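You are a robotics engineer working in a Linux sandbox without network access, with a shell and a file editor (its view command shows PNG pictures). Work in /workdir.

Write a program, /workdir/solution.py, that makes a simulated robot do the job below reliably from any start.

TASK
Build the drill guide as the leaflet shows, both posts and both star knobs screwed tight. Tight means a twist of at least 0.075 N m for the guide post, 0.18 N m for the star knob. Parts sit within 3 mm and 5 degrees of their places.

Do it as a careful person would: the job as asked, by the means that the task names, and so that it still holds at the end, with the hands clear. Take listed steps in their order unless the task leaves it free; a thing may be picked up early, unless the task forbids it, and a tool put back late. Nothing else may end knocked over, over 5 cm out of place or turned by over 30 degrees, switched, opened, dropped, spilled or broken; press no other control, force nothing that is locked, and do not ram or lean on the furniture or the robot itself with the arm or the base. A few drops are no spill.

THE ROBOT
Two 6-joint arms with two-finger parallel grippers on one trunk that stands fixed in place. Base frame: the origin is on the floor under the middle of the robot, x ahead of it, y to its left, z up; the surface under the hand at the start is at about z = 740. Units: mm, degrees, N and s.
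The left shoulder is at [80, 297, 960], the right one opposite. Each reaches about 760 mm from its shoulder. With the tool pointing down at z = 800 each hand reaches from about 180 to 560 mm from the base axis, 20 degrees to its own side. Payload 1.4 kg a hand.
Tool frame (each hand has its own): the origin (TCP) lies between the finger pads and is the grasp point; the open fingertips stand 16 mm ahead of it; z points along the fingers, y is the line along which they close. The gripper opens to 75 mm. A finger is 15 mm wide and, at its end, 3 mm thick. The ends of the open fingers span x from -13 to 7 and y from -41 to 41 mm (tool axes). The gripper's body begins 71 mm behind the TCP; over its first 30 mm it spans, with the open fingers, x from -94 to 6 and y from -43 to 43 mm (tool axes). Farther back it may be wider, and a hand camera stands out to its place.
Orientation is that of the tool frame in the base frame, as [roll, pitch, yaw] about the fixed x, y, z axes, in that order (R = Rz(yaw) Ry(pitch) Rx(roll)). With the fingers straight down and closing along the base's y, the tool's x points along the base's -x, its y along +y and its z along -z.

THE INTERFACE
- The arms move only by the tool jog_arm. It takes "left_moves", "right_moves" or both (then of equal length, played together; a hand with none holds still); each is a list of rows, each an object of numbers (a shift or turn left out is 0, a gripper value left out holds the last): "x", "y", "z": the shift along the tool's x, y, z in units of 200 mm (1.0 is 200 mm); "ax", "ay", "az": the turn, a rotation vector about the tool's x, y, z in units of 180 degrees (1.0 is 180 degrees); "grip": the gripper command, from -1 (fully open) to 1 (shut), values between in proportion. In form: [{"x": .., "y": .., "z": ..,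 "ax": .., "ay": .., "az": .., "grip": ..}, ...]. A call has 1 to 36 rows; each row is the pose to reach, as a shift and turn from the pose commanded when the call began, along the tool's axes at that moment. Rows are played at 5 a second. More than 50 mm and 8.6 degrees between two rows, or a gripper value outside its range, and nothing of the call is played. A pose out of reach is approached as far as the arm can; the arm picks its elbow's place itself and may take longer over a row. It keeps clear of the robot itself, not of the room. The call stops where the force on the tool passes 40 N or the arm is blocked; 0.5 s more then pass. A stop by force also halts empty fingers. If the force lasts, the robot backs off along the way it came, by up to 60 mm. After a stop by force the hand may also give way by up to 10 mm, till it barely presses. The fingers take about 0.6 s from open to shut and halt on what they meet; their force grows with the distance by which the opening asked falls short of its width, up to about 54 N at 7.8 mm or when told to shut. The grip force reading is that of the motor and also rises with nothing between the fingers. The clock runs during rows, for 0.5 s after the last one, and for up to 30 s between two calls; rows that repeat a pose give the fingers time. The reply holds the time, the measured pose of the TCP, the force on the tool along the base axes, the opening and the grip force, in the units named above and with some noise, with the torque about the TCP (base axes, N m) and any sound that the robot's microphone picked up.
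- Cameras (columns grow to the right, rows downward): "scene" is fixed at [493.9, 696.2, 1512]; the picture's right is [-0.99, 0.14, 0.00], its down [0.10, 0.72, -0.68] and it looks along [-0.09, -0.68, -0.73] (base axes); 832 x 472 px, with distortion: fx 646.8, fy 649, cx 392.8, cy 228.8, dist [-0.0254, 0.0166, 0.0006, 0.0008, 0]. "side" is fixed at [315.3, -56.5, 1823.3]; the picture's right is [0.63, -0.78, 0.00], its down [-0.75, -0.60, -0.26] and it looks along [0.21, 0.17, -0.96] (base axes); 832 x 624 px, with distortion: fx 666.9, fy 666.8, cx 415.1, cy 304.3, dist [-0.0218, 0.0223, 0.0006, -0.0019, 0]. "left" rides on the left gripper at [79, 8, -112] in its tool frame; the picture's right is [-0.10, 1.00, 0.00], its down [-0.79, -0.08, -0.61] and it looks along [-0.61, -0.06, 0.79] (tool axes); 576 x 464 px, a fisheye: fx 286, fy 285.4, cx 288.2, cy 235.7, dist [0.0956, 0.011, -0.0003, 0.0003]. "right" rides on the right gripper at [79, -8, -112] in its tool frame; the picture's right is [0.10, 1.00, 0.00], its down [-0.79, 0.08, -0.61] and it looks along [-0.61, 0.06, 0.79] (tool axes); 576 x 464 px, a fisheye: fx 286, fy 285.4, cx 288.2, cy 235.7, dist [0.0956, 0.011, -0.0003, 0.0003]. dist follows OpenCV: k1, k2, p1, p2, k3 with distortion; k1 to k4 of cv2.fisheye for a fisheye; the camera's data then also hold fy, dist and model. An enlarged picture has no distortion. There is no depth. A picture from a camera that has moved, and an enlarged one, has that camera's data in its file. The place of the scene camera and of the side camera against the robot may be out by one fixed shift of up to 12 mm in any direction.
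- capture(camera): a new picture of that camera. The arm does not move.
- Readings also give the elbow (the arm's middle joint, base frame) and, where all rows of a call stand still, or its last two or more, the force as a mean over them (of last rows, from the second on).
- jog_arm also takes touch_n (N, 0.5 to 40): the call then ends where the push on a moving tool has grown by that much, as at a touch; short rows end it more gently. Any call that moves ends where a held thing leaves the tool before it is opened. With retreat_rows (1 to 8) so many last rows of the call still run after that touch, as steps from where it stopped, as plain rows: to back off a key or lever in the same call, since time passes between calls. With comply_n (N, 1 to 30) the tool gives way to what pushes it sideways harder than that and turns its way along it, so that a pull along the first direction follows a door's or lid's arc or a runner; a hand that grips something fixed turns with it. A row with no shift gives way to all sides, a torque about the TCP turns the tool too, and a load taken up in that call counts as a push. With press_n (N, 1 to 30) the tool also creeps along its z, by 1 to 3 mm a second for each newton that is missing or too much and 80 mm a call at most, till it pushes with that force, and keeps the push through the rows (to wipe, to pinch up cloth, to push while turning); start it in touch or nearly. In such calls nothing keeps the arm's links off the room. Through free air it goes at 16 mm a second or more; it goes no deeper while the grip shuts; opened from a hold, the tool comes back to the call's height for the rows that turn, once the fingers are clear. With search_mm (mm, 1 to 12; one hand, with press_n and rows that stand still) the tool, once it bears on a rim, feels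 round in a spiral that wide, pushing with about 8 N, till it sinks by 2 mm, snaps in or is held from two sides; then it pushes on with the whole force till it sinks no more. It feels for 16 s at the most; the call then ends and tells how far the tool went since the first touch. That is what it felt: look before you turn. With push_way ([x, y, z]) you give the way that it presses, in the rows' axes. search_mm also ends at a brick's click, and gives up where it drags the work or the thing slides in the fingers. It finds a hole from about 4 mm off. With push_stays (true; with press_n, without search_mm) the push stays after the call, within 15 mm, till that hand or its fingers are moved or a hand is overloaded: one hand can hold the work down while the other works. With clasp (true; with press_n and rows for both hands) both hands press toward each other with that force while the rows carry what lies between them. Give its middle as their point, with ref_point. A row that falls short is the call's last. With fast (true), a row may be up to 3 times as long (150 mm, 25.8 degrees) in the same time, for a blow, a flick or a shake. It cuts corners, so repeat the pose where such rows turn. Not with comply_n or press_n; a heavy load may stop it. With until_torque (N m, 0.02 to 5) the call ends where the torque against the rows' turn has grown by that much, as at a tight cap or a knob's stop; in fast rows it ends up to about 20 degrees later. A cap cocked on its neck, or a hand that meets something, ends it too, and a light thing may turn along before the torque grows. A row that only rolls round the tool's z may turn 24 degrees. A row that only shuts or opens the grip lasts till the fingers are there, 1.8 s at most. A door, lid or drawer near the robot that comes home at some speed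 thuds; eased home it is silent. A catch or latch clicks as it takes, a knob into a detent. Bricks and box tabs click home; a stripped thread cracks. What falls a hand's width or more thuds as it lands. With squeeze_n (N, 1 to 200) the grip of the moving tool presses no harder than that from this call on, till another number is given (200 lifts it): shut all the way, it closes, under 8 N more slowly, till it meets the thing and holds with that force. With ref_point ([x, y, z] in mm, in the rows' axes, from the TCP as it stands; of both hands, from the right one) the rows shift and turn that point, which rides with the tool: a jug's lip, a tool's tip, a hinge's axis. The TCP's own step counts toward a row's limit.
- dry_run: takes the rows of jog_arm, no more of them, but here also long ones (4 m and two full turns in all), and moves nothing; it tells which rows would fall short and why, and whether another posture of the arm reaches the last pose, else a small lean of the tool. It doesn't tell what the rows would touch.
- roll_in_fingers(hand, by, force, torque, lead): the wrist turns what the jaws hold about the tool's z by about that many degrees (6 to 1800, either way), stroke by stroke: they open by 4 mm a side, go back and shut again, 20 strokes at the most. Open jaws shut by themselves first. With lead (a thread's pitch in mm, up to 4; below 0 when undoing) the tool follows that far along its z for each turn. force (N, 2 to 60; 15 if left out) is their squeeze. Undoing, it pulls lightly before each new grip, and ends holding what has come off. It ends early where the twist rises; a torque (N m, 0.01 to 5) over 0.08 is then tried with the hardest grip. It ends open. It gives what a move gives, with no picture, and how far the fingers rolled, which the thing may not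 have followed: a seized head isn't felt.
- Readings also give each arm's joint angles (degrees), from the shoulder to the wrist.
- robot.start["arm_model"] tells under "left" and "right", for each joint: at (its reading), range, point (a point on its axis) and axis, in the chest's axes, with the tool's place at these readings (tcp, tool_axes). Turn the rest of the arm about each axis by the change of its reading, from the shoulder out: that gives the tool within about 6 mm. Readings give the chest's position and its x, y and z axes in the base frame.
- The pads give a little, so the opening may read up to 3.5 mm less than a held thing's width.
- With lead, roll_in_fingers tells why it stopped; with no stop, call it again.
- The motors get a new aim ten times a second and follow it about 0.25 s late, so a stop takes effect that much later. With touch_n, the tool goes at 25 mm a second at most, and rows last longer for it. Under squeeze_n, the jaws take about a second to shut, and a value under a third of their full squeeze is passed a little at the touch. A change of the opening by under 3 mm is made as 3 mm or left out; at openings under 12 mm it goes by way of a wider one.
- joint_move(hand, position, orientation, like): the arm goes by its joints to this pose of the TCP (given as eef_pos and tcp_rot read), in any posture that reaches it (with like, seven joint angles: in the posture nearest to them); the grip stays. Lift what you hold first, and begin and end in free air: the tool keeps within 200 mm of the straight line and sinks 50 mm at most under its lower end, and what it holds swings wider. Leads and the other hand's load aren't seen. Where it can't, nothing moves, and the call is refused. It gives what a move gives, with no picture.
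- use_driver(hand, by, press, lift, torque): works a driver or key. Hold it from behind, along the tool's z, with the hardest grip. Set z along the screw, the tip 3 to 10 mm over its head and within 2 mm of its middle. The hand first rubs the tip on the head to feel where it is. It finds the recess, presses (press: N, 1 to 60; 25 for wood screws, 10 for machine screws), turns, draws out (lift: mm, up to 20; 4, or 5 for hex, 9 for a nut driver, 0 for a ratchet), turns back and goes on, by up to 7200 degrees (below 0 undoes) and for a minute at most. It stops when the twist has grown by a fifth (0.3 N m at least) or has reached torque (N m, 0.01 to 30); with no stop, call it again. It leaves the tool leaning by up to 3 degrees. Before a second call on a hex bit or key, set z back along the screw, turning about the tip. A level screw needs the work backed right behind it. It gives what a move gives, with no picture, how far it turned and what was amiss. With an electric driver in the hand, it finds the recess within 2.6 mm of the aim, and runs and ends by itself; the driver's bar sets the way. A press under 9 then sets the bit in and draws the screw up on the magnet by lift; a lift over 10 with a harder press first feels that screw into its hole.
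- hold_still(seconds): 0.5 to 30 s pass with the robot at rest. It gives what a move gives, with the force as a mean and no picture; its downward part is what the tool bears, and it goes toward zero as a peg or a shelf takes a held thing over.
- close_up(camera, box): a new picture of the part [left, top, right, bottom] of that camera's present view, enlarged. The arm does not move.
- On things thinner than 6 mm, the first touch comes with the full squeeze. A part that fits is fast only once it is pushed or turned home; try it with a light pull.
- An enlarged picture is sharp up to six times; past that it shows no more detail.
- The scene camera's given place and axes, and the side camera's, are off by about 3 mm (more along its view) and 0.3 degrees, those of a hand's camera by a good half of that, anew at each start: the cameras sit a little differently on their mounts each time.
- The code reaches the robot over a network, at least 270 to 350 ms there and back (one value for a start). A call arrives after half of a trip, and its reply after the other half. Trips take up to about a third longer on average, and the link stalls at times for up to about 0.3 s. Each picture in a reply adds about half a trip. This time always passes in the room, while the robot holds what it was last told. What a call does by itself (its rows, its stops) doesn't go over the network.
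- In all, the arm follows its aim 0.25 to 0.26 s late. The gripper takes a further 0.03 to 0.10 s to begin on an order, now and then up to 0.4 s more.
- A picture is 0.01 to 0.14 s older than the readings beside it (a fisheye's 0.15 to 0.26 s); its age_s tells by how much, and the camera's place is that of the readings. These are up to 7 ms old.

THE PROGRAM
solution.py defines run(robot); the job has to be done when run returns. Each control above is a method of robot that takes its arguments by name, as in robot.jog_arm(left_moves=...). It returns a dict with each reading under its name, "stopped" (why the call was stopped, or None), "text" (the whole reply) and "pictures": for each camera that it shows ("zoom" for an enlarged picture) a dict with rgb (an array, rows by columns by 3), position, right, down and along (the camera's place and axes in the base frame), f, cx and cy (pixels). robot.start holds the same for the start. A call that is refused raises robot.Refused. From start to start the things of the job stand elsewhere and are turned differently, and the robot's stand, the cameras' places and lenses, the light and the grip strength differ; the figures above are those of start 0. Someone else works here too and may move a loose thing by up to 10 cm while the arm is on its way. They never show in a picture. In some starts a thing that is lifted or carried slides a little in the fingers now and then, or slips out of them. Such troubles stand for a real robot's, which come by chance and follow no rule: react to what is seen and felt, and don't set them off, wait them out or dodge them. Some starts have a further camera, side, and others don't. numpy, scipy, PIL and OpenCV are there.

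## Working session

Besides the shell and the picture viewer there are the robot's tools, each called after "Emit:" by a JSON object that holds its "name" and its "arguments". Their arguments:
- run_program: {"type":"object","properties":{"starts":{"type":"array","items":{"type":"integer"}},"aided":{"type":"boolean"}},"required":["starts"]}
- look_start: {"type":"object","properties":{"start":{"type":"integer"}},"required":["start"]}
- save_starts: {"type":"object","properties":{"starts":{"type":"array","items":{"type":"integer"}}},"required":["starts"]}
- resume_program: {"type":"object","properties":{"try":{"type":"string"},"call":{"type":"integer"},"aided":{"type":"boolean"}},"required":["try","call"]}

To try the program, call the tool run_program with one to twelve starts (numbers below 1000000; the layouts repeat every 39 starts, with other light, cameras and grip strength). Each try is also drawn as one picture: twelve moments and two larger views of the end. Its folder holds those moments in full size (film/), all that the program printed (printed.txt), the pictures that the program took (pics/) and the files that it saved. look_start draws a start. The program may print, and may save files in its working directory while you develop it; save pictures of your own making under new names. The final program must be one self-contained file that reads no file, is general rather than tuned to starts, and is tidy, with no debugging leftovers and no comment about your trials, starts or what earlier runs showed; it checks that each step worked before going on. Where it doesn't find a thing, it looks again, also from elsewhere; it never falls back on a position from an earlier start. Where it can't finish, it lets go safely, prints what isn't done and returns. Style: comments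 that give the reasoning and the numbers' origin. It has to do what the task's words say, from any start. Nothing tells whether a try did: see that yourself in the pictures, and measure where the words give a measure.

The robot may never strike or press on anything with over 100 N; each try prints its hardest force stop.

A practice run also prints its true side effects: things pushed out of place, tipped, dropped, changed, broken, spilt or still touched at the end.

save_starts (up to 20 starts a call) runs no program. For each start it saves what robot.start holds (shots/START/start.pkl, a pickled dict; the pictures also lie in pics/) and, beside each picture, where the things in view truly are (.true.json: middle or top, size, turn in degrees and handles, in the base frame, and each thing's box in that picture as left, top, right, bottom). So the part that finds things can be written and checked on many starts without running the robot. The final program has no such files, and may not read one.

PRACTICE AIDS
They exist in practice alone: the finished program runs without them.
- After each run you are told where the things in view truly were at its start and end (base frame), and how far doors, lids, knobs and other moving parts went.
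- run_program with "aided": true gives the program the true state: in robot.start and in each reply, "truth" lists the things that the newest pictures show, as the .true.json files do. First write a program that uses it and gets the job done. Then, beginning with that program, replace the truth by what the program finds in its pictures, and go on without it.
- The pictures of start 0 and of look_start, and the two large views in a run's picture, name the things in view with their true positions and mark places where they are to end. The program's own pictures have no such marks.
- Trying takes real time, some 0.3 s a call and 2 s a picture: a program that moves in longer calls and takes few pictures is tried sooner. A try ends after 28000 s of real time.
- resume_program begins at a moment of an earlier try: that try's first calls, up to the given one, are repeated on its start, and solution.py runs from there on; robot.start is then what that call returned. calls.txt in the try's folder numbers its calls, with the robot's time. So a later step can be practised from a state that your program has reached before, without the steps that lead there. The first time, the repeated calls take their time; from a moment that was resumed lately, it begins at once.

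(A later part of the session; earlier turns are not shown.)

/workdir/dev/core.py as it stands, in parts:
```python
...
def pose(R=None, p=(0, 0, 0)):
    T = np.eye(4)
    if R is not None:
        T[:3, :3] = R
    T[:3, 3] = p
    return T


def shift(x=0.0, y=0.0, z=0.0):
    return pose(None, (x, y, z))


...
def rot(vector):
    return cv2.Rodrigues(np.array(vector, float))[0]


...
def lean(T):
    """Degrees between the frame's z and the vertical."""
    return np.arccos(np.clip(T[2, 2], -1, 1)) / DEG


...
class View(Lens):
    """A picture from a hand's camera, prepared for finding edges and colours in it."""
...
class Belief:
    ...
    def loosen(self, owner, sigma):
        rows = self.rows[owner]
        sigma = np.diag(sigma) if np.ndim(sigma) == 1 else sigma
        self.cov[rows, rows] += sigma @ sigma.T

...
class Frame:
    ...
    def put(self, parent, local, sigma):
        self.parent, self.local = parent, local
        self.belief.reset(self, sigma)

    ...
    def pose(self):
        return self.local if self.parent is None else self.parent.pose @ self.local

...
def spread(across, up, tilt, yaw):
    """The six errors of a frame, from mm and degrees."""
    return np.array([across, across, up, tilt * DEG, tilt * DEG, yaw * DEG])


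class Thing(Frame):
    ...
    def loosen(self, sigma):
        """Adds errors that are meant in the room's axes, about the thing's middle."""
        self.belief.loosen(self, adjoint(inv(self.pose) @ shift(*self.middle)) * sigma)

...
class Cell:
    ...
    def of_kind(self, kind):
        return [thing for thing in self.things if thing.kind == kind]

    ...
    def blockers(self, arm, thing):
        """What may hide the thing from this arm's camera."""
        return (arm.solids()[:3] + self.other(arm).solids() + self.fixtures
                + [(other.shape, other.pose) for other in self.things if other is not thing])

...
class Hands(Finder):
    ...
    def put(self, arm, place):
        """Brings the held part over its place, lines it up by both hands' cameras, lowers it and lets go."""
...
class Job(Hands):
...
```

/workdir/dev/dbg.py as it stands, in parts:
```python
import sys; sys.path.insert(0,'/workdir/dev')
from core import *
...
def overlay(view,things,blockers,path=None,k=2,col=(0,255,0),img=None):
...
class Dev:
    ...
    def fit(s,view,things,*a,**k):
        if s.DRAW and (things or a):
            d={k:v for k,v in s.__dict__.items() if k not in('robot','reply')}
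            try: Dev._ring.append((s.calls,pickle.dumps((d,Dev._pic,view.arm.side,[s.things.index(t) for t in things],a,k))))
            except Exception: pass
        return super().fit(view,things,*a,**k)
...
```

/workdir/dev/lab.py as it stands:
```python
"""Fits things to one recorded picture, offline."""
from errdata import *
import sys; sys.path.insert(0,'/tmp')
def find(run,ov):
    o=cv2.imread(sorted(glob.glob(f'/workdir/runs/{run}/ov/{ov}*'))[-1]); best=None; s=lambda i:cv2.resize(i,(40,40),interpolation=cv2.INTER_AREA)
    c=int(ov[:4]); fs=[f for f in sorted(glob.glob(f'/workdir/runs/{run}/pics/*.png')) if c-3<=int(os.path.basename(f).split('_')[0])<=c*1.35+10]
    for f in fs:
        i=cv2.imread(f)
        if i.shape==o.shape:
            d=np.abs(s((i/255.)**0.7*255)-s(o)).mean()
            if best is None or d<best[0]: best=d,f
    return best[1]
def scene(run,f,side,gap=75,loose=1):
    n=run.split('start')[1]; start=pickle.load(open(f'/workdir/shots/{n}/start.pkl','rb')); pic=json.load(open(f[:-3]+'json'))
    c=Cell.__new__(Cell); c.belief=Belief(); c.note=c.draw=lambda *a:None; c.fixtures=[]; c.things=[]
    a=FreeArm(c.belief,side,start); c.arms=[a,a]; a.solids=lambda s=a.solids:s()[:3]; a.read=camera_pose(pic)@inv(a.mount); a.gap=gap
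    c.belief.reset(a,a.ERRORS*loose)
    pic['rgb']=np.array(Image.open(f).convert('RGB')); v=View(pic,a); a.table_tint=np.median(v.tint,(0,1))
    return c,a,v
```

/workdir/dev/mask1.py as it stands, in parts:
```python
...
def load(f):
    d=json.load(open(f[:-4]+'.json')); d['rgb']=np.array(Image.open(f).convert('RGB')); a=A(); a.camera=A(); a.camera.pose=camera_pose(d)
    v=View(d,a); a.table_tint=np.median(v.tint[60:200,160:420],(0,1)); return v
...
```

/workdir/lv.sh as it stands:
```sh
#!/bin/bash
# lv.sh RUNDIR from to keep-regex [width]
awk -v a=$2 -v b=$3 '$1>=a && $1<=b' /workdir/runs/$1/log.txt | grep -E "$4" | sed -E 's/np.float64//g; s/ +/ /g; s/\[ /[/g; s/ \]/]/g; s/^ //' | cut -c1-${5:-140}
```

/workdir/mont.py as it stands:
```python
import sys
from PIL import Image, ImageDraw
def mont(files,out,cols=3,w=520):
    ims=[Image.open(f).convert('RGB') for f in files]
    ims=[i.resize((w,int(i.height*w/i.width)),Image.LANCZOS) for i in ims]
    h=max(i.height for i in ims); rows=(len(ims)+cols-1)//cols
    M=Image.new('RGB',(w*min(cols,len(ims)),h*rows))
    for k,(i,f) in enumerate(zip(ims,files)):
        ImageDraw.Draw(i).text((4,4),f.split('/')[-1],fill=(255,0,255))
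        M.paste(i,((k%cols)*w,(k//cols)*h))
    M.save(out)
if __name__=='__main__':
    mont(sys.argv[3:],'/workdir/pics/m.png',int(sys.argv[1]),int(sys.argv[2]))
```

```bash
cd /workdir && sed -n '/^def hidden/,$p' src/b_vision.py; sed -n '/^class View/,/^class Belief/p' src/b_vision.py
```

```text
def hidden(points, eye, solids, grow=0.6):
    """Which of the points the solids, a list of (shape, pose), hide from the eye."""
    result = np.zeros(len(points), bool)
    if len(points):
        middle = points.mean(0)
        size, way = norm(points - middle).max(), unit(eye - middle)
        for shape, where in solids:
            off = apply(where, shape.bounds[0]) - middle
            if norm(off - way * np.clip(off @ way, 0, norm(eye - middle))) < size + shape.bounds[2]:
                back = inv(where)
                result |= shape.hides(apply(back, points), apply(back, eye), grow)
    return result


class Fit:
    """Matches one thing's edges in one view, and corrects the filter by what it finds."""

    def __init__(self, view, thing, blockers):
        self.original, self.view, self.thing = view, view, thing
        self.belief, self.camera = thing.belief, view.arm.camera
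        self.blockers = blockers    # gives the shapes, with their poses, that may hide the thing
        self.limit = 110            # pixels; it is sought no farther than this from its believed place
        sheen = thing.kind == "post" and thing.parent is None and lean(thing.pose) > 45
        self.shape = SHAPES["sheen"] if sheen else thing.shape
        factor = min(self.shape.finest * norm(thing.middle - self.camera.pose[:3, 3]) / view.f[0], 1)
        if factor < 0.83 or sheen:
            self.view = view.reduced(factor, sheen)
            self.limit *= factor

    def outline(self, offset=np.eye(4), spacing=3.0):
        """The pixels, normals and trust of the visible edges, and how each pixel moves with the thing."""
        world = shift(z=self.shape.raised) @ self.thing.pose
        T = inv(self.camera.pose) @ world
        self.scale = self.view.f[0] / norm(apply(T, self.shape.bounds[0]))
        eye = self.camera.pose[:3, 3]
        points, ways, trust = self.shape.edges(apply(inv(world @ offset), eye), max(spacing / self.scale, 0.7))
        points, ways = apply(offset, points), ways @ offset[:3, :3].T
        seen = apply(T, points)[:, 2] > 20
        seen &= ~hidden(apply(world, points), eye, self.blockers())
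        points, ways, trust = points[seen], ways[seen], trust[seen]
        pixels = self.view.project(apply(T, points))
        slopes = np.stack([(self.view.project(apply(T, points + 0.01 * axis)) - pixels) / 0.01
                           for axis in np.eye(3)], 2)
        along = unit(np.einsum("nij,nj->ni", slopes, ways))
        motion = np.concatenate([slopes, np.cross(points[:, None], slopes)], 2)
        if isinstance(self.thing.parent, Limb):
            trust = np.where(trust < 0.1, 0.7, trust)       # in the air it has no shadow
        elif lean(world) > 45:      # fallen over, it touches the table elsewhere
            trust = np.where(apply(world, points)[:, 2] < TABLE + 2, 0.05, np.where(trust < 0.1, 1, trust))
        return pixels, along[:, ::-1] * [1, -1], trust, motion

    def sway(self):
        """How the thing moves against the camera with each of the filter's unknowns."""
        return self.thing.sway() - adjoint(inv(self.thing.pose) @ self.camera.pose) @ self.camera.sway()

    def solve(self, J, offsets, weights, robust):
        """One step of the iterated filter, from offsets that the pixels show along the rows of J."""
        H = self.sway()
        cross = self.belief.cov @ H.T
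        prior = H @ cross
        offsets = offsets + J @ H @ self.change
        fitted = H @ self.change
        for _ in range(4):
            misses = offsets - J @ fitted
            w = weights / (1 + (misses / robust) ** 2) ** 2
            A = J.T @ (J * w[:, None])
            gain = np.linalg.inv(np.eye(6) + A @ prior)
            pull = gain @ J.T @ (w * offsets)
            fitted = prior @ pull
        self.belief.correct(cross @ pull - self.change)
        self.change, self.surprise = cross @ pull, np.sqrt(max(pull @ prior @ pull, 0))
        self.gained = cross @ gain @ A @ cross.T
        return offsets - J @ fitted

    def open_turns(self):
        """The axes about which the filter is unsure of the thing by over 4 degrees, as rows for
        solve(), and a list of angles to try about them, each with the motion that it makes."""
        H = self.sway()
        cov = H @ self.belief.cov @ H.T
        axes = np.eye(6)[3:6 if self.thing.shape.period else 5]
        variances, ways = np.linalg.eigh(axes @ cov @ axes.T)
        wide = variances > (4 * DEG) ** 2
        axes, variances = ways.T[wide] @ axes, variances[wide]
        counts = np.minimum(2 * np.sqrt(variances) / DEG, (self.thing.shape.period or 180) / 2) // 5
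        grid = itertools.product(*(np.arange(-n, n + 1) * 5 * DEG for n in counts))
        return axes, [(np.array(angles), cov @ axes.T @ (angles / variances)) for angles in grid]

    def place(self, limit, axes, turns):
        """Slides the outline, with each of the turns, over the picture as far as the filter is
        unsure, and takes the best match. False if the thing is out of sight."""
        pixels, normals, trust, motion = self.outline(spacing=5)
        if self.view.within(pixels).sum() < 10:
            return False
        G = motion.mean(0) @ self.sway()
        unsure = G @ self.belief.cov @ G.T + 4 * np.eye(2)
        reach = int(min(3.5 * np.sqrt(np.linalg.eigvalsh(unsure)[1]), limit))
        grid = np.stack(np.meshgrid(*[np.arange(-reach, reach + 1)] * 2), 2) + G @ self.change
        likely = np.exp(-0.012 * np.einsum("ijk,kl,ijl->ij", grid, np.linalg.inv(unsure), grid))
        best = -1, None, None
        for angles, change in turns:
            outline = self.outline(step(change), 5)[:2] if change.any() else (pixels, normals)
            if len(outline[0]) > 0.5 * len(pixels):
                score = self.view.match(*outline, reach) * likely
                if score.max() > best[0]:
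                    row, column = np.unravel_index(score.argmax(), score.shape)
                    best = score.max(), angles, np.array([column, row]) - reach
        _, angles, slide = best
        firm = np.full(len(axes), DEG ** -2)
        if angles.any():
            self.solve(axes, angles, firm, np.inf)
            motion = self.outline(spacing=5)[3]
        if len(motion):
            self.solve(np.r_[motion.mean(0), axes], np.r_[slide, 0 * angles], np.r_[1, 1, firm], np.inf)
        return True

    def run(self):
        """Finds the thing near its believed pose and sets support: the share of its edges seen."""
        self.change = np.zeros(len(self.belief.cov))
        self.support, self.count, self.surprise = 0.0, 0, 0.0
        axes, turns = self.open_turns()
        if not self.place(self.limit, axes, turns) or not self.place(12, axes, [turns[len(turns) // 2]]):
            return self
        for reach in (7, 5, 4, 3, 3, 2, 2):
            pixels, normals, trust, motion = self.outline()
            inside = self.view.within(pixels)
            if inside.sum() < 12:
                self.support = 0.0
                return self
            normals, trust = normals[inside], trust[inside]
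            offsets, clarity = self.view.nearest_edges(pixels[inside], normals, reach)
            # Neighbouring points err alike, so all of them count as 30 at the most.
            error = np.hypot(0.3, 0.12 * self.scale) * max(1, reach / 4)
            weights = trust * clarity * min(0.4, 30 / trust.sum()) / error ** 2
            near = max(0.35 * reach, 0.3 * self.scale)
            misses = self.solve(np.einsum("ni,nij->nj", normals, motion[inside]), offsets, weights, near)
            self.support = (trust * clarity / (1 + (misses / (1.5 * near)) ** 4)).sum() / trust.sum()
            self.count = trust.sum()
        return self

    def colour_share(self, colours=tuple(View.TINTS)):
        """The share of the pixels inside the thing's outline that have its colour, if that is one of these."""
        view, shape, world, camera = self.original, self.thing.shape, self.thing.pose, self.camera.pose
        if shape.colour not in colours:
            return 1.0
        outline = view.pixels_of(apply(world, shape.skin))
        low, high = outline.min(0).clip(1), outline.max(0).clip(1, [view.width - 2, view.height - 2])
        pixels = np.stack(np.meshgrid(*np.linspace(low, high, 25).T), 2).reshape(-1, 2).round()
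        pixels = pixels[view.within(pixels, 0)]
        eye, rays = camera[:3, 3], view.rays(pixels) @ camera[:3, :3].T
        far = norm(apply(world, shape.bounds[0]) - eye)
        inside = hidden(eye + rays * (far + shape.bounds[2]), eye, [(shape, world)], -0.5)
        inside &= ~hidden(eye + rays * far, eye, self.blockers())
        columns, rows = pixels[inside].astype(int).T
        return view.painted(shape.colour)[rows, columns].mean() if len(rows) > 10 else 0.3

    def keep(self):
        cov = self.belief.cov - self.gained
        self.belief.cov = (cov + cov.T) / 2
class View(Lens):
    """A picture from a hand's camera, prepared for finding edges and colours in it."""

    WAYS = 12   # edge directions told apart
    # The parts' tints, as log(red / green) and log(blue / green) less those of the table. Taken
    # against the table, they depend little on the light and the camera's colour cast.
    TINTS = {"teal": (-0.64, 0.29), "red": (0.69, 0.14), "orange": (0.36, -0.35), "yellow": (0.0, -0.58)}

    def __init__(self, picture, arm):
        super().__init__(picture)
        self.arm = arm
        self.rgb = picture["rgb"]
        self.image = cv2.GaussianBlur(self.rgb.astype(np.float32), (0, 0), 0.7)
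        # The logarithm gives an edge in the gripper's shadow the same strength as one in light.
        self.log = np.log(cv2.GaussianBlur(self.image, (0, 0), 1.0) + 12)
        self.slopes = [cv2.Sobel(self.log, -1, *order) / 8 for order in ((1, 0), (0, 1))]
        self.maps = {}
        self.tint = self.log[..., [0, 2]] - self.log[..., [1]]

    def reduced(self, factor, hues_only):
        """The same view with fewer pixels; with hues only, it has neither shadows nor highlights."""
        rgb = np.exp(self.log - self.log.mean(2, keepdims=True)) ** 4 * 60 if hues_only else self.rgb
        rgb = cv2.resize(rgb, None, fx=factor, fy=factor, interpolation=cv2.INTER_AREA)
        (f, fy), (cx, cy) = self.f * factor, (self.centre + 0.5) * factor - 0.5
        model = "fisheye" if self.fisheye else None
        return View({"rgb": rgb, "f": f, "fy": fy, "cx": cx, "cy": cy, "dist": self.k, "model": model}, self.arm)

    def on_level(self, pixels, z):
        """Where the rays of these pixels reach that height; far away if they never do."""
        camera = self.arm.camera.pose
        rays = self.rays(pixels) @ camera[:3, :3].T
        return camera[:3, 3] + rays * ((z - camera[2, 3]) / np.minimum(rays[:, 2], -0.01))[:, None]

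    def pixels_of(self, points):
        return self.project(apply(inv(self.arm.camera.pose), points))

    def painted(self, colour):
        """Which pixels have that colour. Black plastic and steel both show as small dark grey spots;
        steel may also mirror the ceiling, and then is only bluer than the wood round it."""
        tint = self.tint - self.arm.table_tint
        if colour not in self.TINTS:
            size = int(55 * self.f[0] / (self.arm.camera.pose[2, 3] - TABLE))     # 55 mm on the table
            patch = np.ones((size, size), np.uint8)
            spots = cv2.morphologyEx(self.log.mean(2), cv2.MORPH_BLACKHAT, patch) > 0.35
            if colour == "steel":
                spots |= cv2.morphologyEx(tint[..., 1].clip(0), cv2.MORPH_TOPHAT, patch) > 0.13
            return spots & (tint[..., 1] > 0) & (np.abs(tint[..., 0]) < 0.25)
        tints = np.array(list(self.TINTS.values()))
        along = tint @ unit(tints).T
        i = list(self.TINTS).index(colour)
        return (along.argmax(2) == i) & (along[..., i] > 0.5 * norm(tints[i]))

    def edge_map(self, way):
        """From 0 to 1: how clearly an edge with this normal passes each pixel."""
        if way not in self.maps:
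            c, s = np.cos(way * np.pi / self.WAYS), np.sin(way * np.pi / self.WAYS)
            gx, gy = self.slopes
            across, along = gx * c + gy * s, gy * c - gx * s
            clear = (np.sqrt(np.einsum("ijk,ijk->ij", across, across))
                     - np.sqrt(np.einsum("ijk,ijk->ij", along, along))).clip(0).astype(np.float32)
            self.maps[way] = cv2.GaussianBlur(clear / (clear + 0.04), (0, 0), 1.5)
        return self.maps[way]

    def match(self, pixels, normals, reach):
        """The mean edge strength under an outline, for every shift of it up to reach pixels."""
        total = np.zeros((2 * reach + 1, 2 * reach + 1), np.float32)
        ways = np.round(np.arctan2(normals[:, 1], normals[:, 0]) / np.pi * self.WAYS).astype(int)
        for (x, y), way in zip(np.round(pixels).astype(int) - reach, ways % self.WAYS):
            patch = self.edge_map(way)[max(y, 0):max(y + 2 * reach + 1, 0),
                                       max(x, 0):max(x + 2 * reach + 1, 0)]
            top, left = max(-y, 0), max(-x, 0)
            total[top:top + patch.shape[0], left:left + patch.shape[1]] += patch
        return total / len(pixels)

    def nearest_edges(self, pixels, normals, reach):
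        """For each point, the offset along its normal to the likeliest edge, and its clarity."""
        steps = np.arange(-reach - 2, reach + 3)
        sideways = normals[:, ::-1] * [-1, 1]
        profiles = []
        for aside in (-1.5, 0, 1.5):
            grid = (pixels + aside * sideways)[:, None] + steps[:, None] * normals[:, None]
            profiles.append(cv2.remap(self.image, grid.astype(np.float32), None, cv2.INTER_LINEAR,
                                      borderMode=cv2.BORDER_REPLICATE))
        mean = sum(profiles) / 3
        slope = norm(mean[:, 2:] - mean[:, :-2]) / 2
        before, here, after = slope[:, :-2], slope[:, 1:-1], slope[:, 2:]
        curve = np.minimum(before - 2 * here + after, -1e-6)
        offset = steps[2:-2] + np.clip(0.5 * (before - after) / curve, -0.5, 0.5)
        # An edge that crosses the profile at a slant belongs to something else.
        slant = norm(profiles[2] - profiles[0])[:, 2:-2] / 3
        strength = (here - slant).clip(0) * (here >= before) * (here > after)
        strength /= strength + 1.0 + 0.01 * norm(mean[:, 2:-2])
        best = (np.sqrt(here) * strength * np.exp(-0.5 * (offset / (0.6 * reach)) ** 2)).argmax(1)
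        rows = np.arange(len(pixels))
        return offset[rows, best], strength[rows, best]


# ---------------------------------------------------------------------------------------------
# What the robot believes: one Kalman filter over the arms' errors and the places of all things
# ---------------------------------------------------------------------------------------------

class Belief:
```

```bash
cd /workdir && python3 mont.py 3 420 runs/032_start43/ov/0250_r6.jpg runs/032_start43/ov/0256_l0.jpg runs/032_start43/ov/0248_r2.jpg runs/032_start32/ov/0128_*.jpg  runs/032_start32/ov/0221_*.jpg; ls runs/032_start32/ov/0128_* runs/032_start32/ov/0221_*
```

```text
runs/032_start32/ov/0128_l4.jpg
runs/032_start32/ov/0128_l5.jpg
runs/032_start32/ov/0128_l6.jpg
runs/032_start32/ov/0221_r2.jpg
```

View /workdir/pics/m.png

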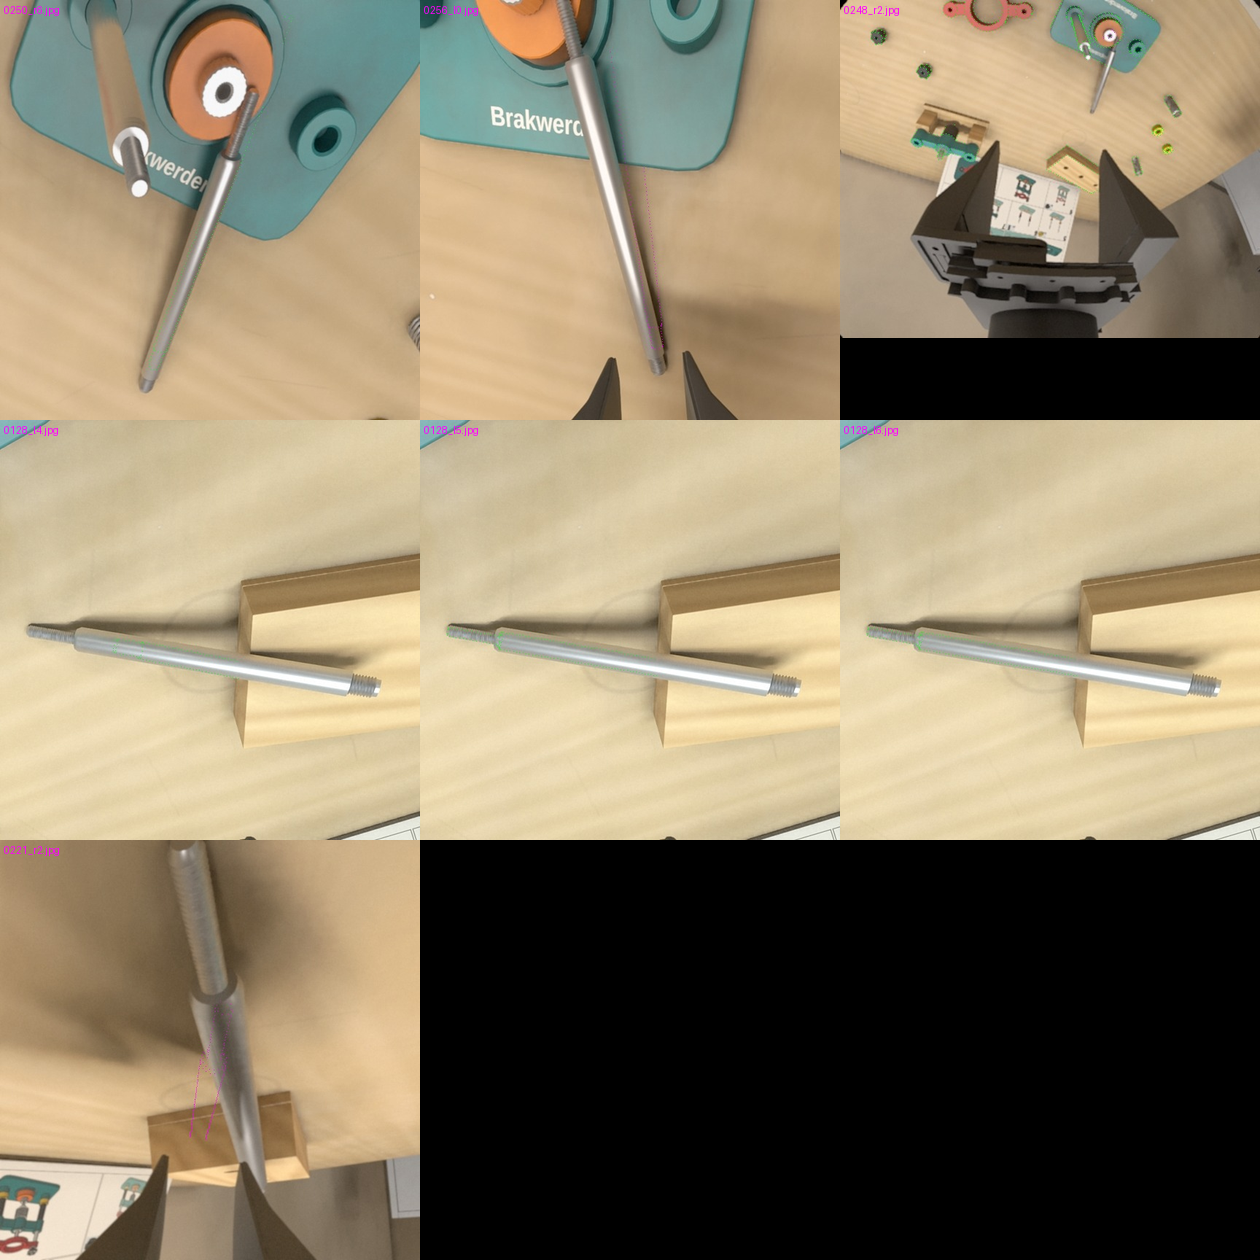

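```bash
cd /workdir && ./lv.sh 032_start35 490 570 "INJECT|TRUTH|believed|FAILED|plan|relay|closed|at grasp|(left|right) carriage sup.*(True|ok)" 170 | head -50; ls runs/032_start35/ov | awk -F_ '$1>=491 && $1<=567' | tr '\n' ' '; sed -n '/^def post_shape/,/^def yoke_shape/p' src/a_geometry.py
```

```text
490 922 fit right carriage sup 0.81 n 514 sur 0.4 col 0.86 True
490 922 carriage believed [600.37 -227.01 849.28] foot 797.3 lean 1.4 true [600. -225. 848.] [795. 901.] 2 -86.0
491 927 TRUTH moved rest [643. -224. 776.] tilt 0 yaw -108.0
491 927 INJECT drop carriage [488.86 -116.3 951.62]
491 927 FAILED the carriage was dropped
496 929 fit right carriage sup 0.37 n 565 sur 1.9 col 0.85 True
496 929 fit right carriage sup 0.61 n 535 sur 1.9 col 0.83 True
496 929 fit right carriage sup 0.60 n 536 sur 2.5 col 0.83 True
496 929 fit right carriage sup 0.40 n 558 sur 1.5 col 0.87 True
496 929 fit right carriage sup 0.61 n 535 sur 1.9 col 0.83 True
496 929 carriage believed [611.36 -151.16 760.53] foot 761.7 lean 91.3 true [589. -164. 758.] [734. 782.] 90 -54.0
496 929 relay carriage right -6.02 (90, -60, 28, 0) to [386.58 -435.31 757.52] 90
498 947 fit right carriage sup 0.64 n 354 sur 1.2 col 0.99 True
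499 947 fit right carriage sup 0.65 n 353 sur 0.4 col 0.99 True
500 950 TRUTH moved rest [649. -224. 776.] tilt 0 yaw -111.0
502 952 FAILED the carriage is no longer where it was
504 956 fit right carriage sup 0.49 n 136 sur 1.0 col 0.77 True
508 962 fit right carriage sup 0.49 n 117 sur 0.6 col 0.75 True
512 970 fit left carriage sup 0.47 n 102 sur 1.5 col 0.58 True
518 980 fit right carriage sup 0.44 n 125 sur 0.7 col 0.73 True
527 993 fit left carriage sup 0.56 n 457 sur 1.8 col 0.60 True
527 993 fit left carriage sup 0.48 n 424 sur 2.1 col 0.58 True
527 993 fit left carriage sup 0.48 n 425 sur 1.6 col 0.59 True
527 993 fit left carriage sup 0.56 n 455 sur 2.2 col 0.60 True
531 1008 fit right carriage sup 0.45 n 147 sur 0.9 col 0.75 True
535 1014 fit right carriage sup 0.49 n 98 sur 0.5 col 0.76 True
536 1014 fit right carriage sup 0.61 n 573 sur 1.5 col 0.85 DOUBT4ok
536 1014 relay carriage right -6.2 (90, -60, 28, 0) to [386.58 -435.31 757.52] 90
538 1025 fit right carriage sup 0.66 n 335 sur 1.6 col 1.00 True
539 1025 fit right carriage sup 0.66 n 334 sur 0.3 col 0.99 True
541 1028 fit right carriage sup 0.63 n 383 sur 1.1 col 1.00 True
548 1037 fit right carriage sup 0.53 n 417 sur 2.4 col 0.99 True
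549 1039 carriage believed [614.96 -150.65 759.36] foot 760.4 lean 91.2 true [592. -163. 758.] [734. 782.] 90 -51.0
549 1039 at grasp [-0.92 -0.97 -0.25 -0.36 0.29 -0.36] [2. 1.6 1.3] err [0.98 -3.39 -5.98]
550 1041 TRUTH moved carriage [594. -166. 758.] tilt 90 yaw -52.0
550 1041 closed 9.0 59.8 [0.9 1.24 0.04]
551 1043 TRUTH moved rest [652. -228. 776.] tilt 0 yaw -114.0
552 1045 FAILED the carriage did not come between the fingers
554 1048 fit right carriage sup 0.57 n 127 sur 4.1 col 0.78 True
554 1048 relay carriage right -6.27 (90, -60, 28, 0) to [386.58 -435.31 757.52] 90
556 1058 fit right carriage sup 0.69 n 326 sur 1.1 col 0.99 True
557 1058 fit right carriage sup 0.68 n 326 sur 0.4 col 0.99 True
561 1063 fit right carriage sup 0.67 n 381 sur 1.2 col 1.00 True
564 1067 fit right carriage sup 0.63 n 415 sur 1.5 col 1.00 True
564 1067 carriage believed [617.61 -155.37 759.57] foot 760.6 lean 91.1 true [594. -166. 758.] [734. 782.] 90 -52.0
564 1067 at grasp [0.08 0.47 -0.38 0.09 -0.05 0.04] [-5.7 -1.5 1.4] err [2.53 -7.29 -5.4]
565 1069 closed 9.0 60.1 [0.89 0.2 2.02]
567 1072 FAILED the carriage did not come between the fingers
569 1076 fit right carriage sup 0.64 n 122 sur 1.8 col 0.82 True
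569 1076 relay carriage right -6.35 (90, -60, 28, 0) to [386.58 -435.31 757.52] 90
0493_r0.jpg 0494_r0.jpg 0494_r1.jpg 0494_r2.jpg 0494_r3.jpg 0494_r4.jpg 0494_r5.jpg 0494_r6.jpg 0494_r7.jpg 0494_r8.jpg 0494_r9.jpg 0495_r3.jpg 0496_r0.jpg 0496_r1.jpg 0496_r2.jpg 0496_r3.jpg 0496_r4.jpg 0496_r5.jpg 0496_r6.jpg 0496_r7.jpg 0496_r8.jpg 0496_r9.jpg 0498_r9.jpg 0499_r0.jpg 0501_r1.jpg 0504_r2.jpg 0505_r3.jpg 0506_r0.jpg 0506_r1.jpg 0506_r4.jpg 0506_r5.jpg 0506_r6.jpg 0506_r7.jpg 0506_r8.jpg 0506_r9.jpg 0508_r2.jpg 0509_r3.jpg 0510_r0.jpg 0510_r1.jpg 0510_r4.jpg 0510_r5.jpg 0510_r6.jpg 0510_r7.jpg 0510_r8.jpg 0510_r9.jpg 0512_l2.jpg 0513_l3.jpg 0514_l0.jpg 0514_l4.jpg 0514_l5.jpg 0514_l6.jpg 0514_l7.jpg 0514_l8.jpg 0514_l9.jpg 0515_l1.jpg 0515_l2.jpg 0515_l3.jpg 0515_l4.jpg 0518_r5.jpg 0519_r6.jpg 0520_r0.jpg 0520_r1.jpg 0520_r2.jpg 0520_r3.jpg 0520_r4.jpg 0520_r5.jpg 0520_r6.jpg 0520_r7.jpg 0520_r8.jpg 0520_r9.jpg 0521_r0.jpg 0521_r1.jpg 0521_r2.jpg 0521_r3.jpg 0521_r4.jpg 0521_r5.jpg 0521_r6.jpg 0521_r7.jpg 0524_l8.jpg 0525_l9.jpg 0526_l0.jpg 0526_l1.jpg 0526_l2.jpg 0526_l3.jpg 0526_l4.jpg 0526_l5.jpg 0526_l6.jpg 0526_l7.jpg 0526_l8.jpg 0526_l9.jpg 0527_l0.jpg 0527_l3.jpg 0527_l4.jpg 0527_l5.jpg 0527_l6.jpg 0527_l7.jpg 0527_l8.jpg 0527_l9.jpg 0528_l1.jpg 0528_l2.jpg 0528_l3.jpg 0528_l4.jpg 0528_l5.jpg 0531_r6.jpg 0532_r7.jpg 0533_r0.jpg 0533_r1.jpg 0533_r2.jpg 0533_r3.jpg 0533_r4.jpg 0533_r5.jpg 0533_r6.jpg 0533_r8.jpg 0533_r9.jpg 0535_r7.jpg 0536_r8.jpg 0538_r9.jpg 0539_r0.jpg 0541_r1.jpg 0548_r2.jpg 0554_r3.jpg 0556_r4.jpg 0557_r5.jpg 0561_r6.jpg 0564_r7.jpg def post_shape(k=1.0):
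    """With its widths scaled by k."""
    s = Shape("steel").tube(6 * k, POST_FOOT, POST_SHOULDER - 1).tube(4.9 * k, 0.5, POST_FOOT)
    s.tube(2.95 * k, POST_SHOULDER, POST_LENGTH - 0.5).circle(2.7 * k, POST_LENGTH - 0.3)
    s.circle(6 * k, POST_SHOULDER - 1).circle(5 * k, POST_SHOULDER)
    return s.circle(6 * k, POST_FOOT).circle(4.6 * k, 0.3)


def sheen_shape():
    """A lying post mirrors the table on its flanks, and is grey only where it mirrors the room. By the
    law of reflection, that strip looks like a post 0.7 times as wide and 0.4 radii higher."""
    s = post_shape(0.7)
    s.finest, s.raised = 1.1, 2.3
    return s


def spring_shape():
    s = Shape("steel").tube(9.5, 0, 55, bore=7.5)
    s.finest = 1.3      # the coils blur into a grey tube
    return s.circle(9.5, 54.5).circle(7.5, 54.5, trust=0.3).circle(9.5, 0.5, trust=0.05)


def carriage_shape():
    s = Shape("teal", 180).box((-50, 50), (-8.6, 8.6), (52, 76.7))
    s.tube(17.6, 47.7, 81).circle(17.6, 81).circle(17.6, 47.7, trust=0.3)
    for k in (-1, 1):
        x = k * POST_X
        s.tube(13.35, 48, 81, x, bore=6.45)
        s.circle(13.35, 81, x).circle(6.45, 81, x).circle(13.35, 48, x, 0.05).circle(6.45, 48, x)
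        for y in (-8.6, 8.6):
            for z in (52, 76.7):
                s.curve([(19 * k, y, z), (46 * k, y, z)])
    s.coloured = s.skin
    # The chuck with its cone, and the collar on top.
    a = np.arange(30, 391, 60) * DEG
    ring = np.c_[np.cos(a), np.sin(a), 0 * a]
    s.tube(17, 16.3, 47.7).circle(13.7, 14.2).circle(3, 0).hull(np.r_[3 * ring, 13.7 * ring + 14.2 * UP])
    s.tube(11, 81, 83, outline=False).circle(11, 83)
    # The hexagonal drive shank: 10 mm across its flats, with two corners on the y axis.
    top = 5.75 * ring + 104 * UP
    for corner in top[:6]:
        s.curve([corner, corner - 21 * UP], 0.3)
    return s.curve(top, 0.3).hull(np.r_[top, top - 21 * UP])


def yoke_shape():
```

```bash
cd /workdir && python3 mont.py 2 620 runs/032_start35/ov/0536_r8.jpg runs/032_start35/ov/0556_r4.jpg runs/032_start35/ov/0564_r7.jpg runs/032_start35/ov/0554_r3.jpg
```

```text
(no output)
```

View /workdir/pics/m.png

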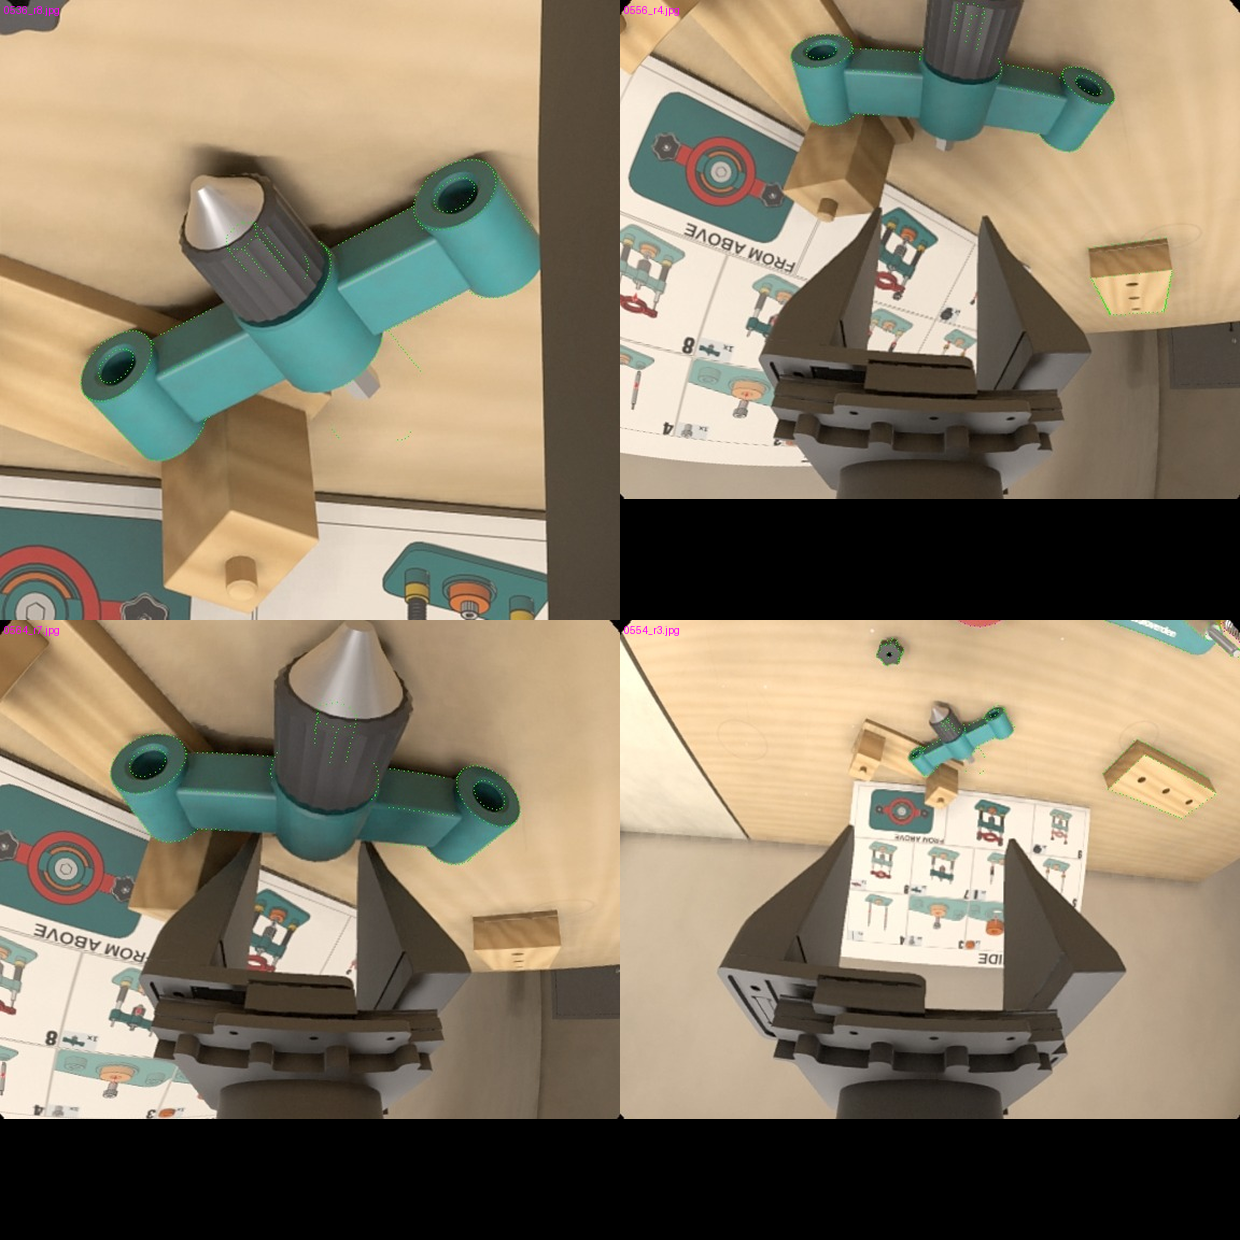

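```bash
cd /workdir && ./lv.sh 032_start35 493 497 "try|carriage" 110 | tail -32; ls runs/032_start35/snap; sed -n '/^class Shape/,/^def clearance/p' src/a_geometry.py
```

```text
495 929 try carriage [683.34 -232.79] 0 0.00
496 929 fit right carriage sup 0.17 n 736 sur 1.8 col 0.55 False
496 929 try carriage [525.94 -138.39] 0 0.00
496 929 fit right carriage sup 0.15 n 767 sur 1.9 col 0.16 False
496 929 try carriage [536.03 -137.] 3 0.00
496 929 fit right carriage sup 0.37 n 565 sur 1.9 col 0.85 True
496 929 try carriage [547.77 -165.84] 90 0.37
496 929 fit right carriage sup 0.09 n 725 sur 2.0 col 0.31 False
496 929 try carriage [573.35 -174.24] 90 0.00
496 929 fit right carriage sup 0.12 n 653 sur 1.7 col 0.31 False
496 929 try carriage [599.69 -168.74] 90 0.00
496 929 fit right carriage sup 0.11 n 581 sur 1.2 col 0.47 False
496 929 try carriage [619.76 -150.8] 90 0.00
496 929 fit right carriage sup 0.13 n 578 sur 2.0 col 0.50 False
496 929 try carriage [628.17 -125.23] 90 0.00
496 929 fit right carriage sup 0.61 n 535 sur 1.9 col 0.83 True
496 929 try carriage [622.66 -98.88] 90 0.61
496 929 fit right carriage sup 0.60 n 536 sur 2.5 col 0.83 True
496 929 try carriage [604.72 -78.81] 90 0.60
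496 929 fit right carriage sup 0.19 n 564 sur 1.5 col 0.27 False
496 929 try carriage [579.15 -70.41] 90 0.00
496 929 fit right carriage sup 0.17 n 635 sur 2.2 col 0.44 False
496 929 try carriage [552.8 -75.91] 90 0.00
496 929 fit right carriage sup 0.14 n 619 sur 1.0 col 0.46 False
496 929 try carriage [532.73 -93.85] 90 0.00
496 929 fit right carriage sup 0.12 n 479 sur 2.0 col 0.43 False
496 929 try carriage [524.33 -119.42] 90 0.00
496 929 fit right carriage sup 0.40 n 558 sur 1.5 col 0.87 True
496 929 try carriage [529.83 -145.77] 90 0.40
496 929 fit right carriage sup 0.61 n 535 sur 1.9 col 0.83 True
496 929 carriage believed [611.36 -151.16 760.53] foot 761.7 lean 91.3 true [589. -164. 758.] [734. 782.] 90 -
496 929 relay carriage right -6.02 (90, -60, 28, 0) to [386.58 -435.31 757.52] 90
0029_0.pkl
0034_1.pkl
0041_2.pkl
0044_3.pkl
0070_0.pkl
0071_1.pkl
0073_2.pkl
0076_3.pkl
0478_0.pkl
0481_1.pkl
0487_2.pkl
0490_3.pkl
0496_0.pkl
0498_1.pkl
0499_2.pkl
0501_3.pkl
0538_0.pkl
0539_1.pkl
0541_2.pkl
0548_3.pkl
0556_0.pkl
0557_1.pkl
0561_2.pkl
0564_3.pkl
0571_0.pkl
0572_1.pkl
0574_2.pkl
0576_3.pkl
0583_0.pkl
0584_1.pkl
0587_2.pkl
0592_3.pkl
0599_0.pkl
0600_1.pkl
0603_2.pkl
0605_3.pkl
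0612_0.pkl
0613_1.pkl
0617_2.pkl
0621_3.pkl
class Shape:
    """Made of upright tubes and convex hulls. Each edge has a trust: the rims that touch the
    table merge with their own shadow and show 1 to 2 mm too wide, so they count little."""

    def __init__(self, colour=None, period=0):
        self.colour = colour
        self.period = period    # degrees after which it looks the same again; 0 for round things
        self.finest = np.inf    # pixels per mm beyond which its texture spoils its outline
        self.raised = 0.0       # mm that it seems to lie higher than it does
        self.curves, self.walls, self.tubes, self.hulls = [], [], [], []
        self.skin = np.zeros((0, 3))

    def curve(self, points, trust=1.0):
        points = np.array(points, float)
        run = np.r_[0, np.cumsum(norm(np.diff(points, axis=0)))]
        self.curves.append((points, run, trust))
        return self

    def circle(self, r, z, x=0.0, trust=1.0):
        a = np.linspace(0, 2 * np.pi, 73)
        return self.curve(np.c_[x + r * np.cos(a), r * np.sin(a), z + 0 * a], trust)

    def tube(self, r, z0, z1, x=0.0, bore=0.0, outline=True):
        self.tubes.append((x, r, bore, z0, z1))
        if outline:
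            self.walls.append((x, r, z0, z1))
        a = np.linspace(0, 2 * np.pi, max(8, int(r)), endpoint=False)
        for z in np.linspace(z0, z1, 2 + int((z1 - z0) / 7)):
            self.skin = np.r_[self.skin, np.c_[x + r * np.cos(a), r * np.sin(a), z + 0 * a]]
        return self

    def hull(self, corners, spacing=7.0):
        corners = np.array(corners, float)
        hull = ConvexHull(corners)
        self.hulls.append(np.unique(hull.equations.round(6), axis=0))
        points = [corners]
        for a, b, c in corners[hull.simplices]:
            n = 1 + int(max(norm(b - a), norm(c - a), norm(c - b)) / spacing)
            points.append([a + (b - a) * i / n + (c - a) * j / n
                           for i in range(n + 1) for j in range(n + 1 - i)])
        points = np.vstack(points)
        first = np.unique(np.round(points / spacing), axis=0, return_index=True)[1]
        self.skin = np.r_[self.skin, corners, points[first]]
        return self

    def box(self, xs, ys, zs, spacing=7.0):
        return self.hull([(x, y, z) for x in xs for y in ys for z in zs], spacing)

    def resting(self, point, azimuth, tilt):
        """Its pose on the table, with its middle over the point, tilted about its x axis."""
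        T = spun(azimuth) @ pose(rot([tilt * DEG, 0, 0]))
        return shift(*(point[:2] - apply(T, self.bounds[0])[:2]), TABLE - apply(T, self.skin)[:, 2].min()) @ T

    def coloured(self):
        """The part of the skin that has the shape's colour."""
        return self.skin

    def bounds(self):
        """The middle of the box round the shape, its half sizes, and half its diagonal."""
        low, high = self.skin.min(0), self.skin.max(0)
        return (low + high) / 2, (high - low) / 2, norm(high - low) / 2

    def edges(self, eye, spacing):
        """Points on the edges that an eye sees, with the edge's direction and trust at each."""
        curves = list(self.curves)
        for x, r, z0, z1 in self.walls:
            far = np.hypot(eye[0] - x, eye[1])
            if far > 1.05 * r:
                for a in np.arctan2(eye[1], eye[0] - x) + np.array([-1, 1]) * np.arccos(r / far):
                    ends = np.array([(x + r * np.cos(a), r * np.sin(a), z) for z in (z0, z1)])
                    curves.append((ends, np.array([0, z1 - z0]), 1.0))
        found = []
        for points, run, trust in curves:
            n = max(2, int(run[-1] / spacing))
            at = (np.arange(n) + 0.5) * run[-1] / n
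            i = np.searchsorted(run, at) - 1
            way = unit(points[i + 1] - points[i])
            found.append(np.c_[points[i] + way * (at - run[i])[:, None], way, np.full(n, trust)])
        found = np.vstack(found)
        found = found[~self.hides(found[:, :3], eye, -0.15)]
        return found[:, :3], found[:, 3:6], found[:, 6]

    def hides(self, points, eye, grow):
        """Which points the solids, grown by that much, hide from the eye."""
        far = norm(eye - points)
        way = unit(eye - points) + 1e-9
        flat = way[:, 0] ** 2 + way[:, 1] ** 2
        hidden = np.zeros(len(points), bool)

        def through_disc(x, r):
            mid = ((x - points[:, 0]) * way[:, 0] - points[:, 1] * way[:, 1]) / flat
            outside = ((points[:, 0] - x) ** 2 + points[:, 1] ** 2 - r * r) / flat
            half = np.sqrt(np.maximum(mid * mid - outside, 0))
            return mid - half, mid + half

        for x, r, bore, z0, z1 in self.tubes:
            low, high = ((z - points[:, 2]) / way[:, 2] for z in (z0 - grow, z1 + grow))
            a, b = through_disc(x, r + grow)
            a = np.maximum(np.maximum(np.minimum(low, high), a), 0)
            b = np.minimum(np.minimum(np.maximum(low, high), b), far)
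            length = b - a
            if bore > max(grow, 0):
                c, d = through_disc(x, bore - grow)
                length -= np.maximum(np.minimum(b, d) - np.maximum(a, c), 0)
            hidden |= length > 0.05
        for planes in self.hulls:
            rate = way @ planes[:, :3].T + 1e-12
            at = (grow - points @ planes[:, :3].T - planes[:, 3]) / rate
            enter = np.where(rate < 0, at, 0).max(1).clip(0)
            hidden |= np.minimum(np.where(rate > 0, at, np.inf).min(1), far) - enter > 0.05
        return hidden

    def distance(self, points):
        """The least distance of the points from the solids; below zero inside."""
        least = np.inf
        for x, r, bore, z0, z1 in self.tubes:
            out = np.hypot(points[:, 0] - x, points[:, 1])
            out = np.maximum(out - r, bore - out if bore else -r)
            up = np.maximum(points[:, 2] - z1, z0 - points[:, 2])
            both = np.where((out > 0) & (up > 0), np.hypot(out, up), np.maximum(out, up))
            least = min(least, both.min())
        for planes in self.hulls:
            least = min(least, (points @ planes[:, :3].T + planes[:, 3]).max(1).min())
        return least


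def clearance(solids, others, enough):
```

```bash
cd /workdir && cat >> dev/lab.py <<'EOF'
from dbg import *
def snap(path):
    d,pic,side,idx,a,k=pickle.load(open('/workdir/runs/'+path,'rb'))
    c=Job.__new__(Job); c.__dict__.update(d); c.note=c.draw=c.tell=lambda *a:None
    arm=c.arms[side=='right']; v=View(pic,arm); c.picture=lambda *a,**k:v
    return c,arm,v,[c.things[i] for i in idx],a,k
def show(c,v,things,name,k=1):
    overlay(v,things,lambda t:c.blockers(v.arm,t),'/workdir/pics/'+name+'.png',k=k)
EOF
cat > /tmp/t15.py <<'EOF'
import sys; sys.path.insert(0,'/workdir/dev')
from lab import *
for f in ('0496_0','0499_2','0539_1','0548_3'):
    c,arm,v,th,a,k=snap('032_start35/snap/%s.pkl'%f)
    c.fit(v,th,*a,**k); t=c.of_kind('carriage')[0]; s0=t.support
    t.put(None,t.pose@shift(z=64.4)@pose(rot([np.pi,0,0]))@shift(z=-64.4),np.zeros(6)); t.loosen(spread(3,2,2,2))
    c.fit(v,[t],0.3); print(f,s0,t.support,t.middle,lean(t.pose)); show(c,v,[t],'f'+f)
EOF
python3 /tmp/t15.py && python3 mont.py 2 560 pics/f0496_0.png pics/f0548_3.png
```

```text
0496_0 0.6085008736259818 0.710640391479198 [ 592.   -165.72  758.94] 88.62888787877479
0499_2 0.645122706783928 0.7318537750990742 [ 591.98 -167.52  759.74] 89.20457686252703
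0539_1 0.6586391534239601 0.7525879234305047 [ 595.4  -165.96  759.12] 88.91517814118592
0548_3 0.5290507803679575 0.7238439361473668 [ 595.39 -166.1   758.89] 89.38012037397512
```

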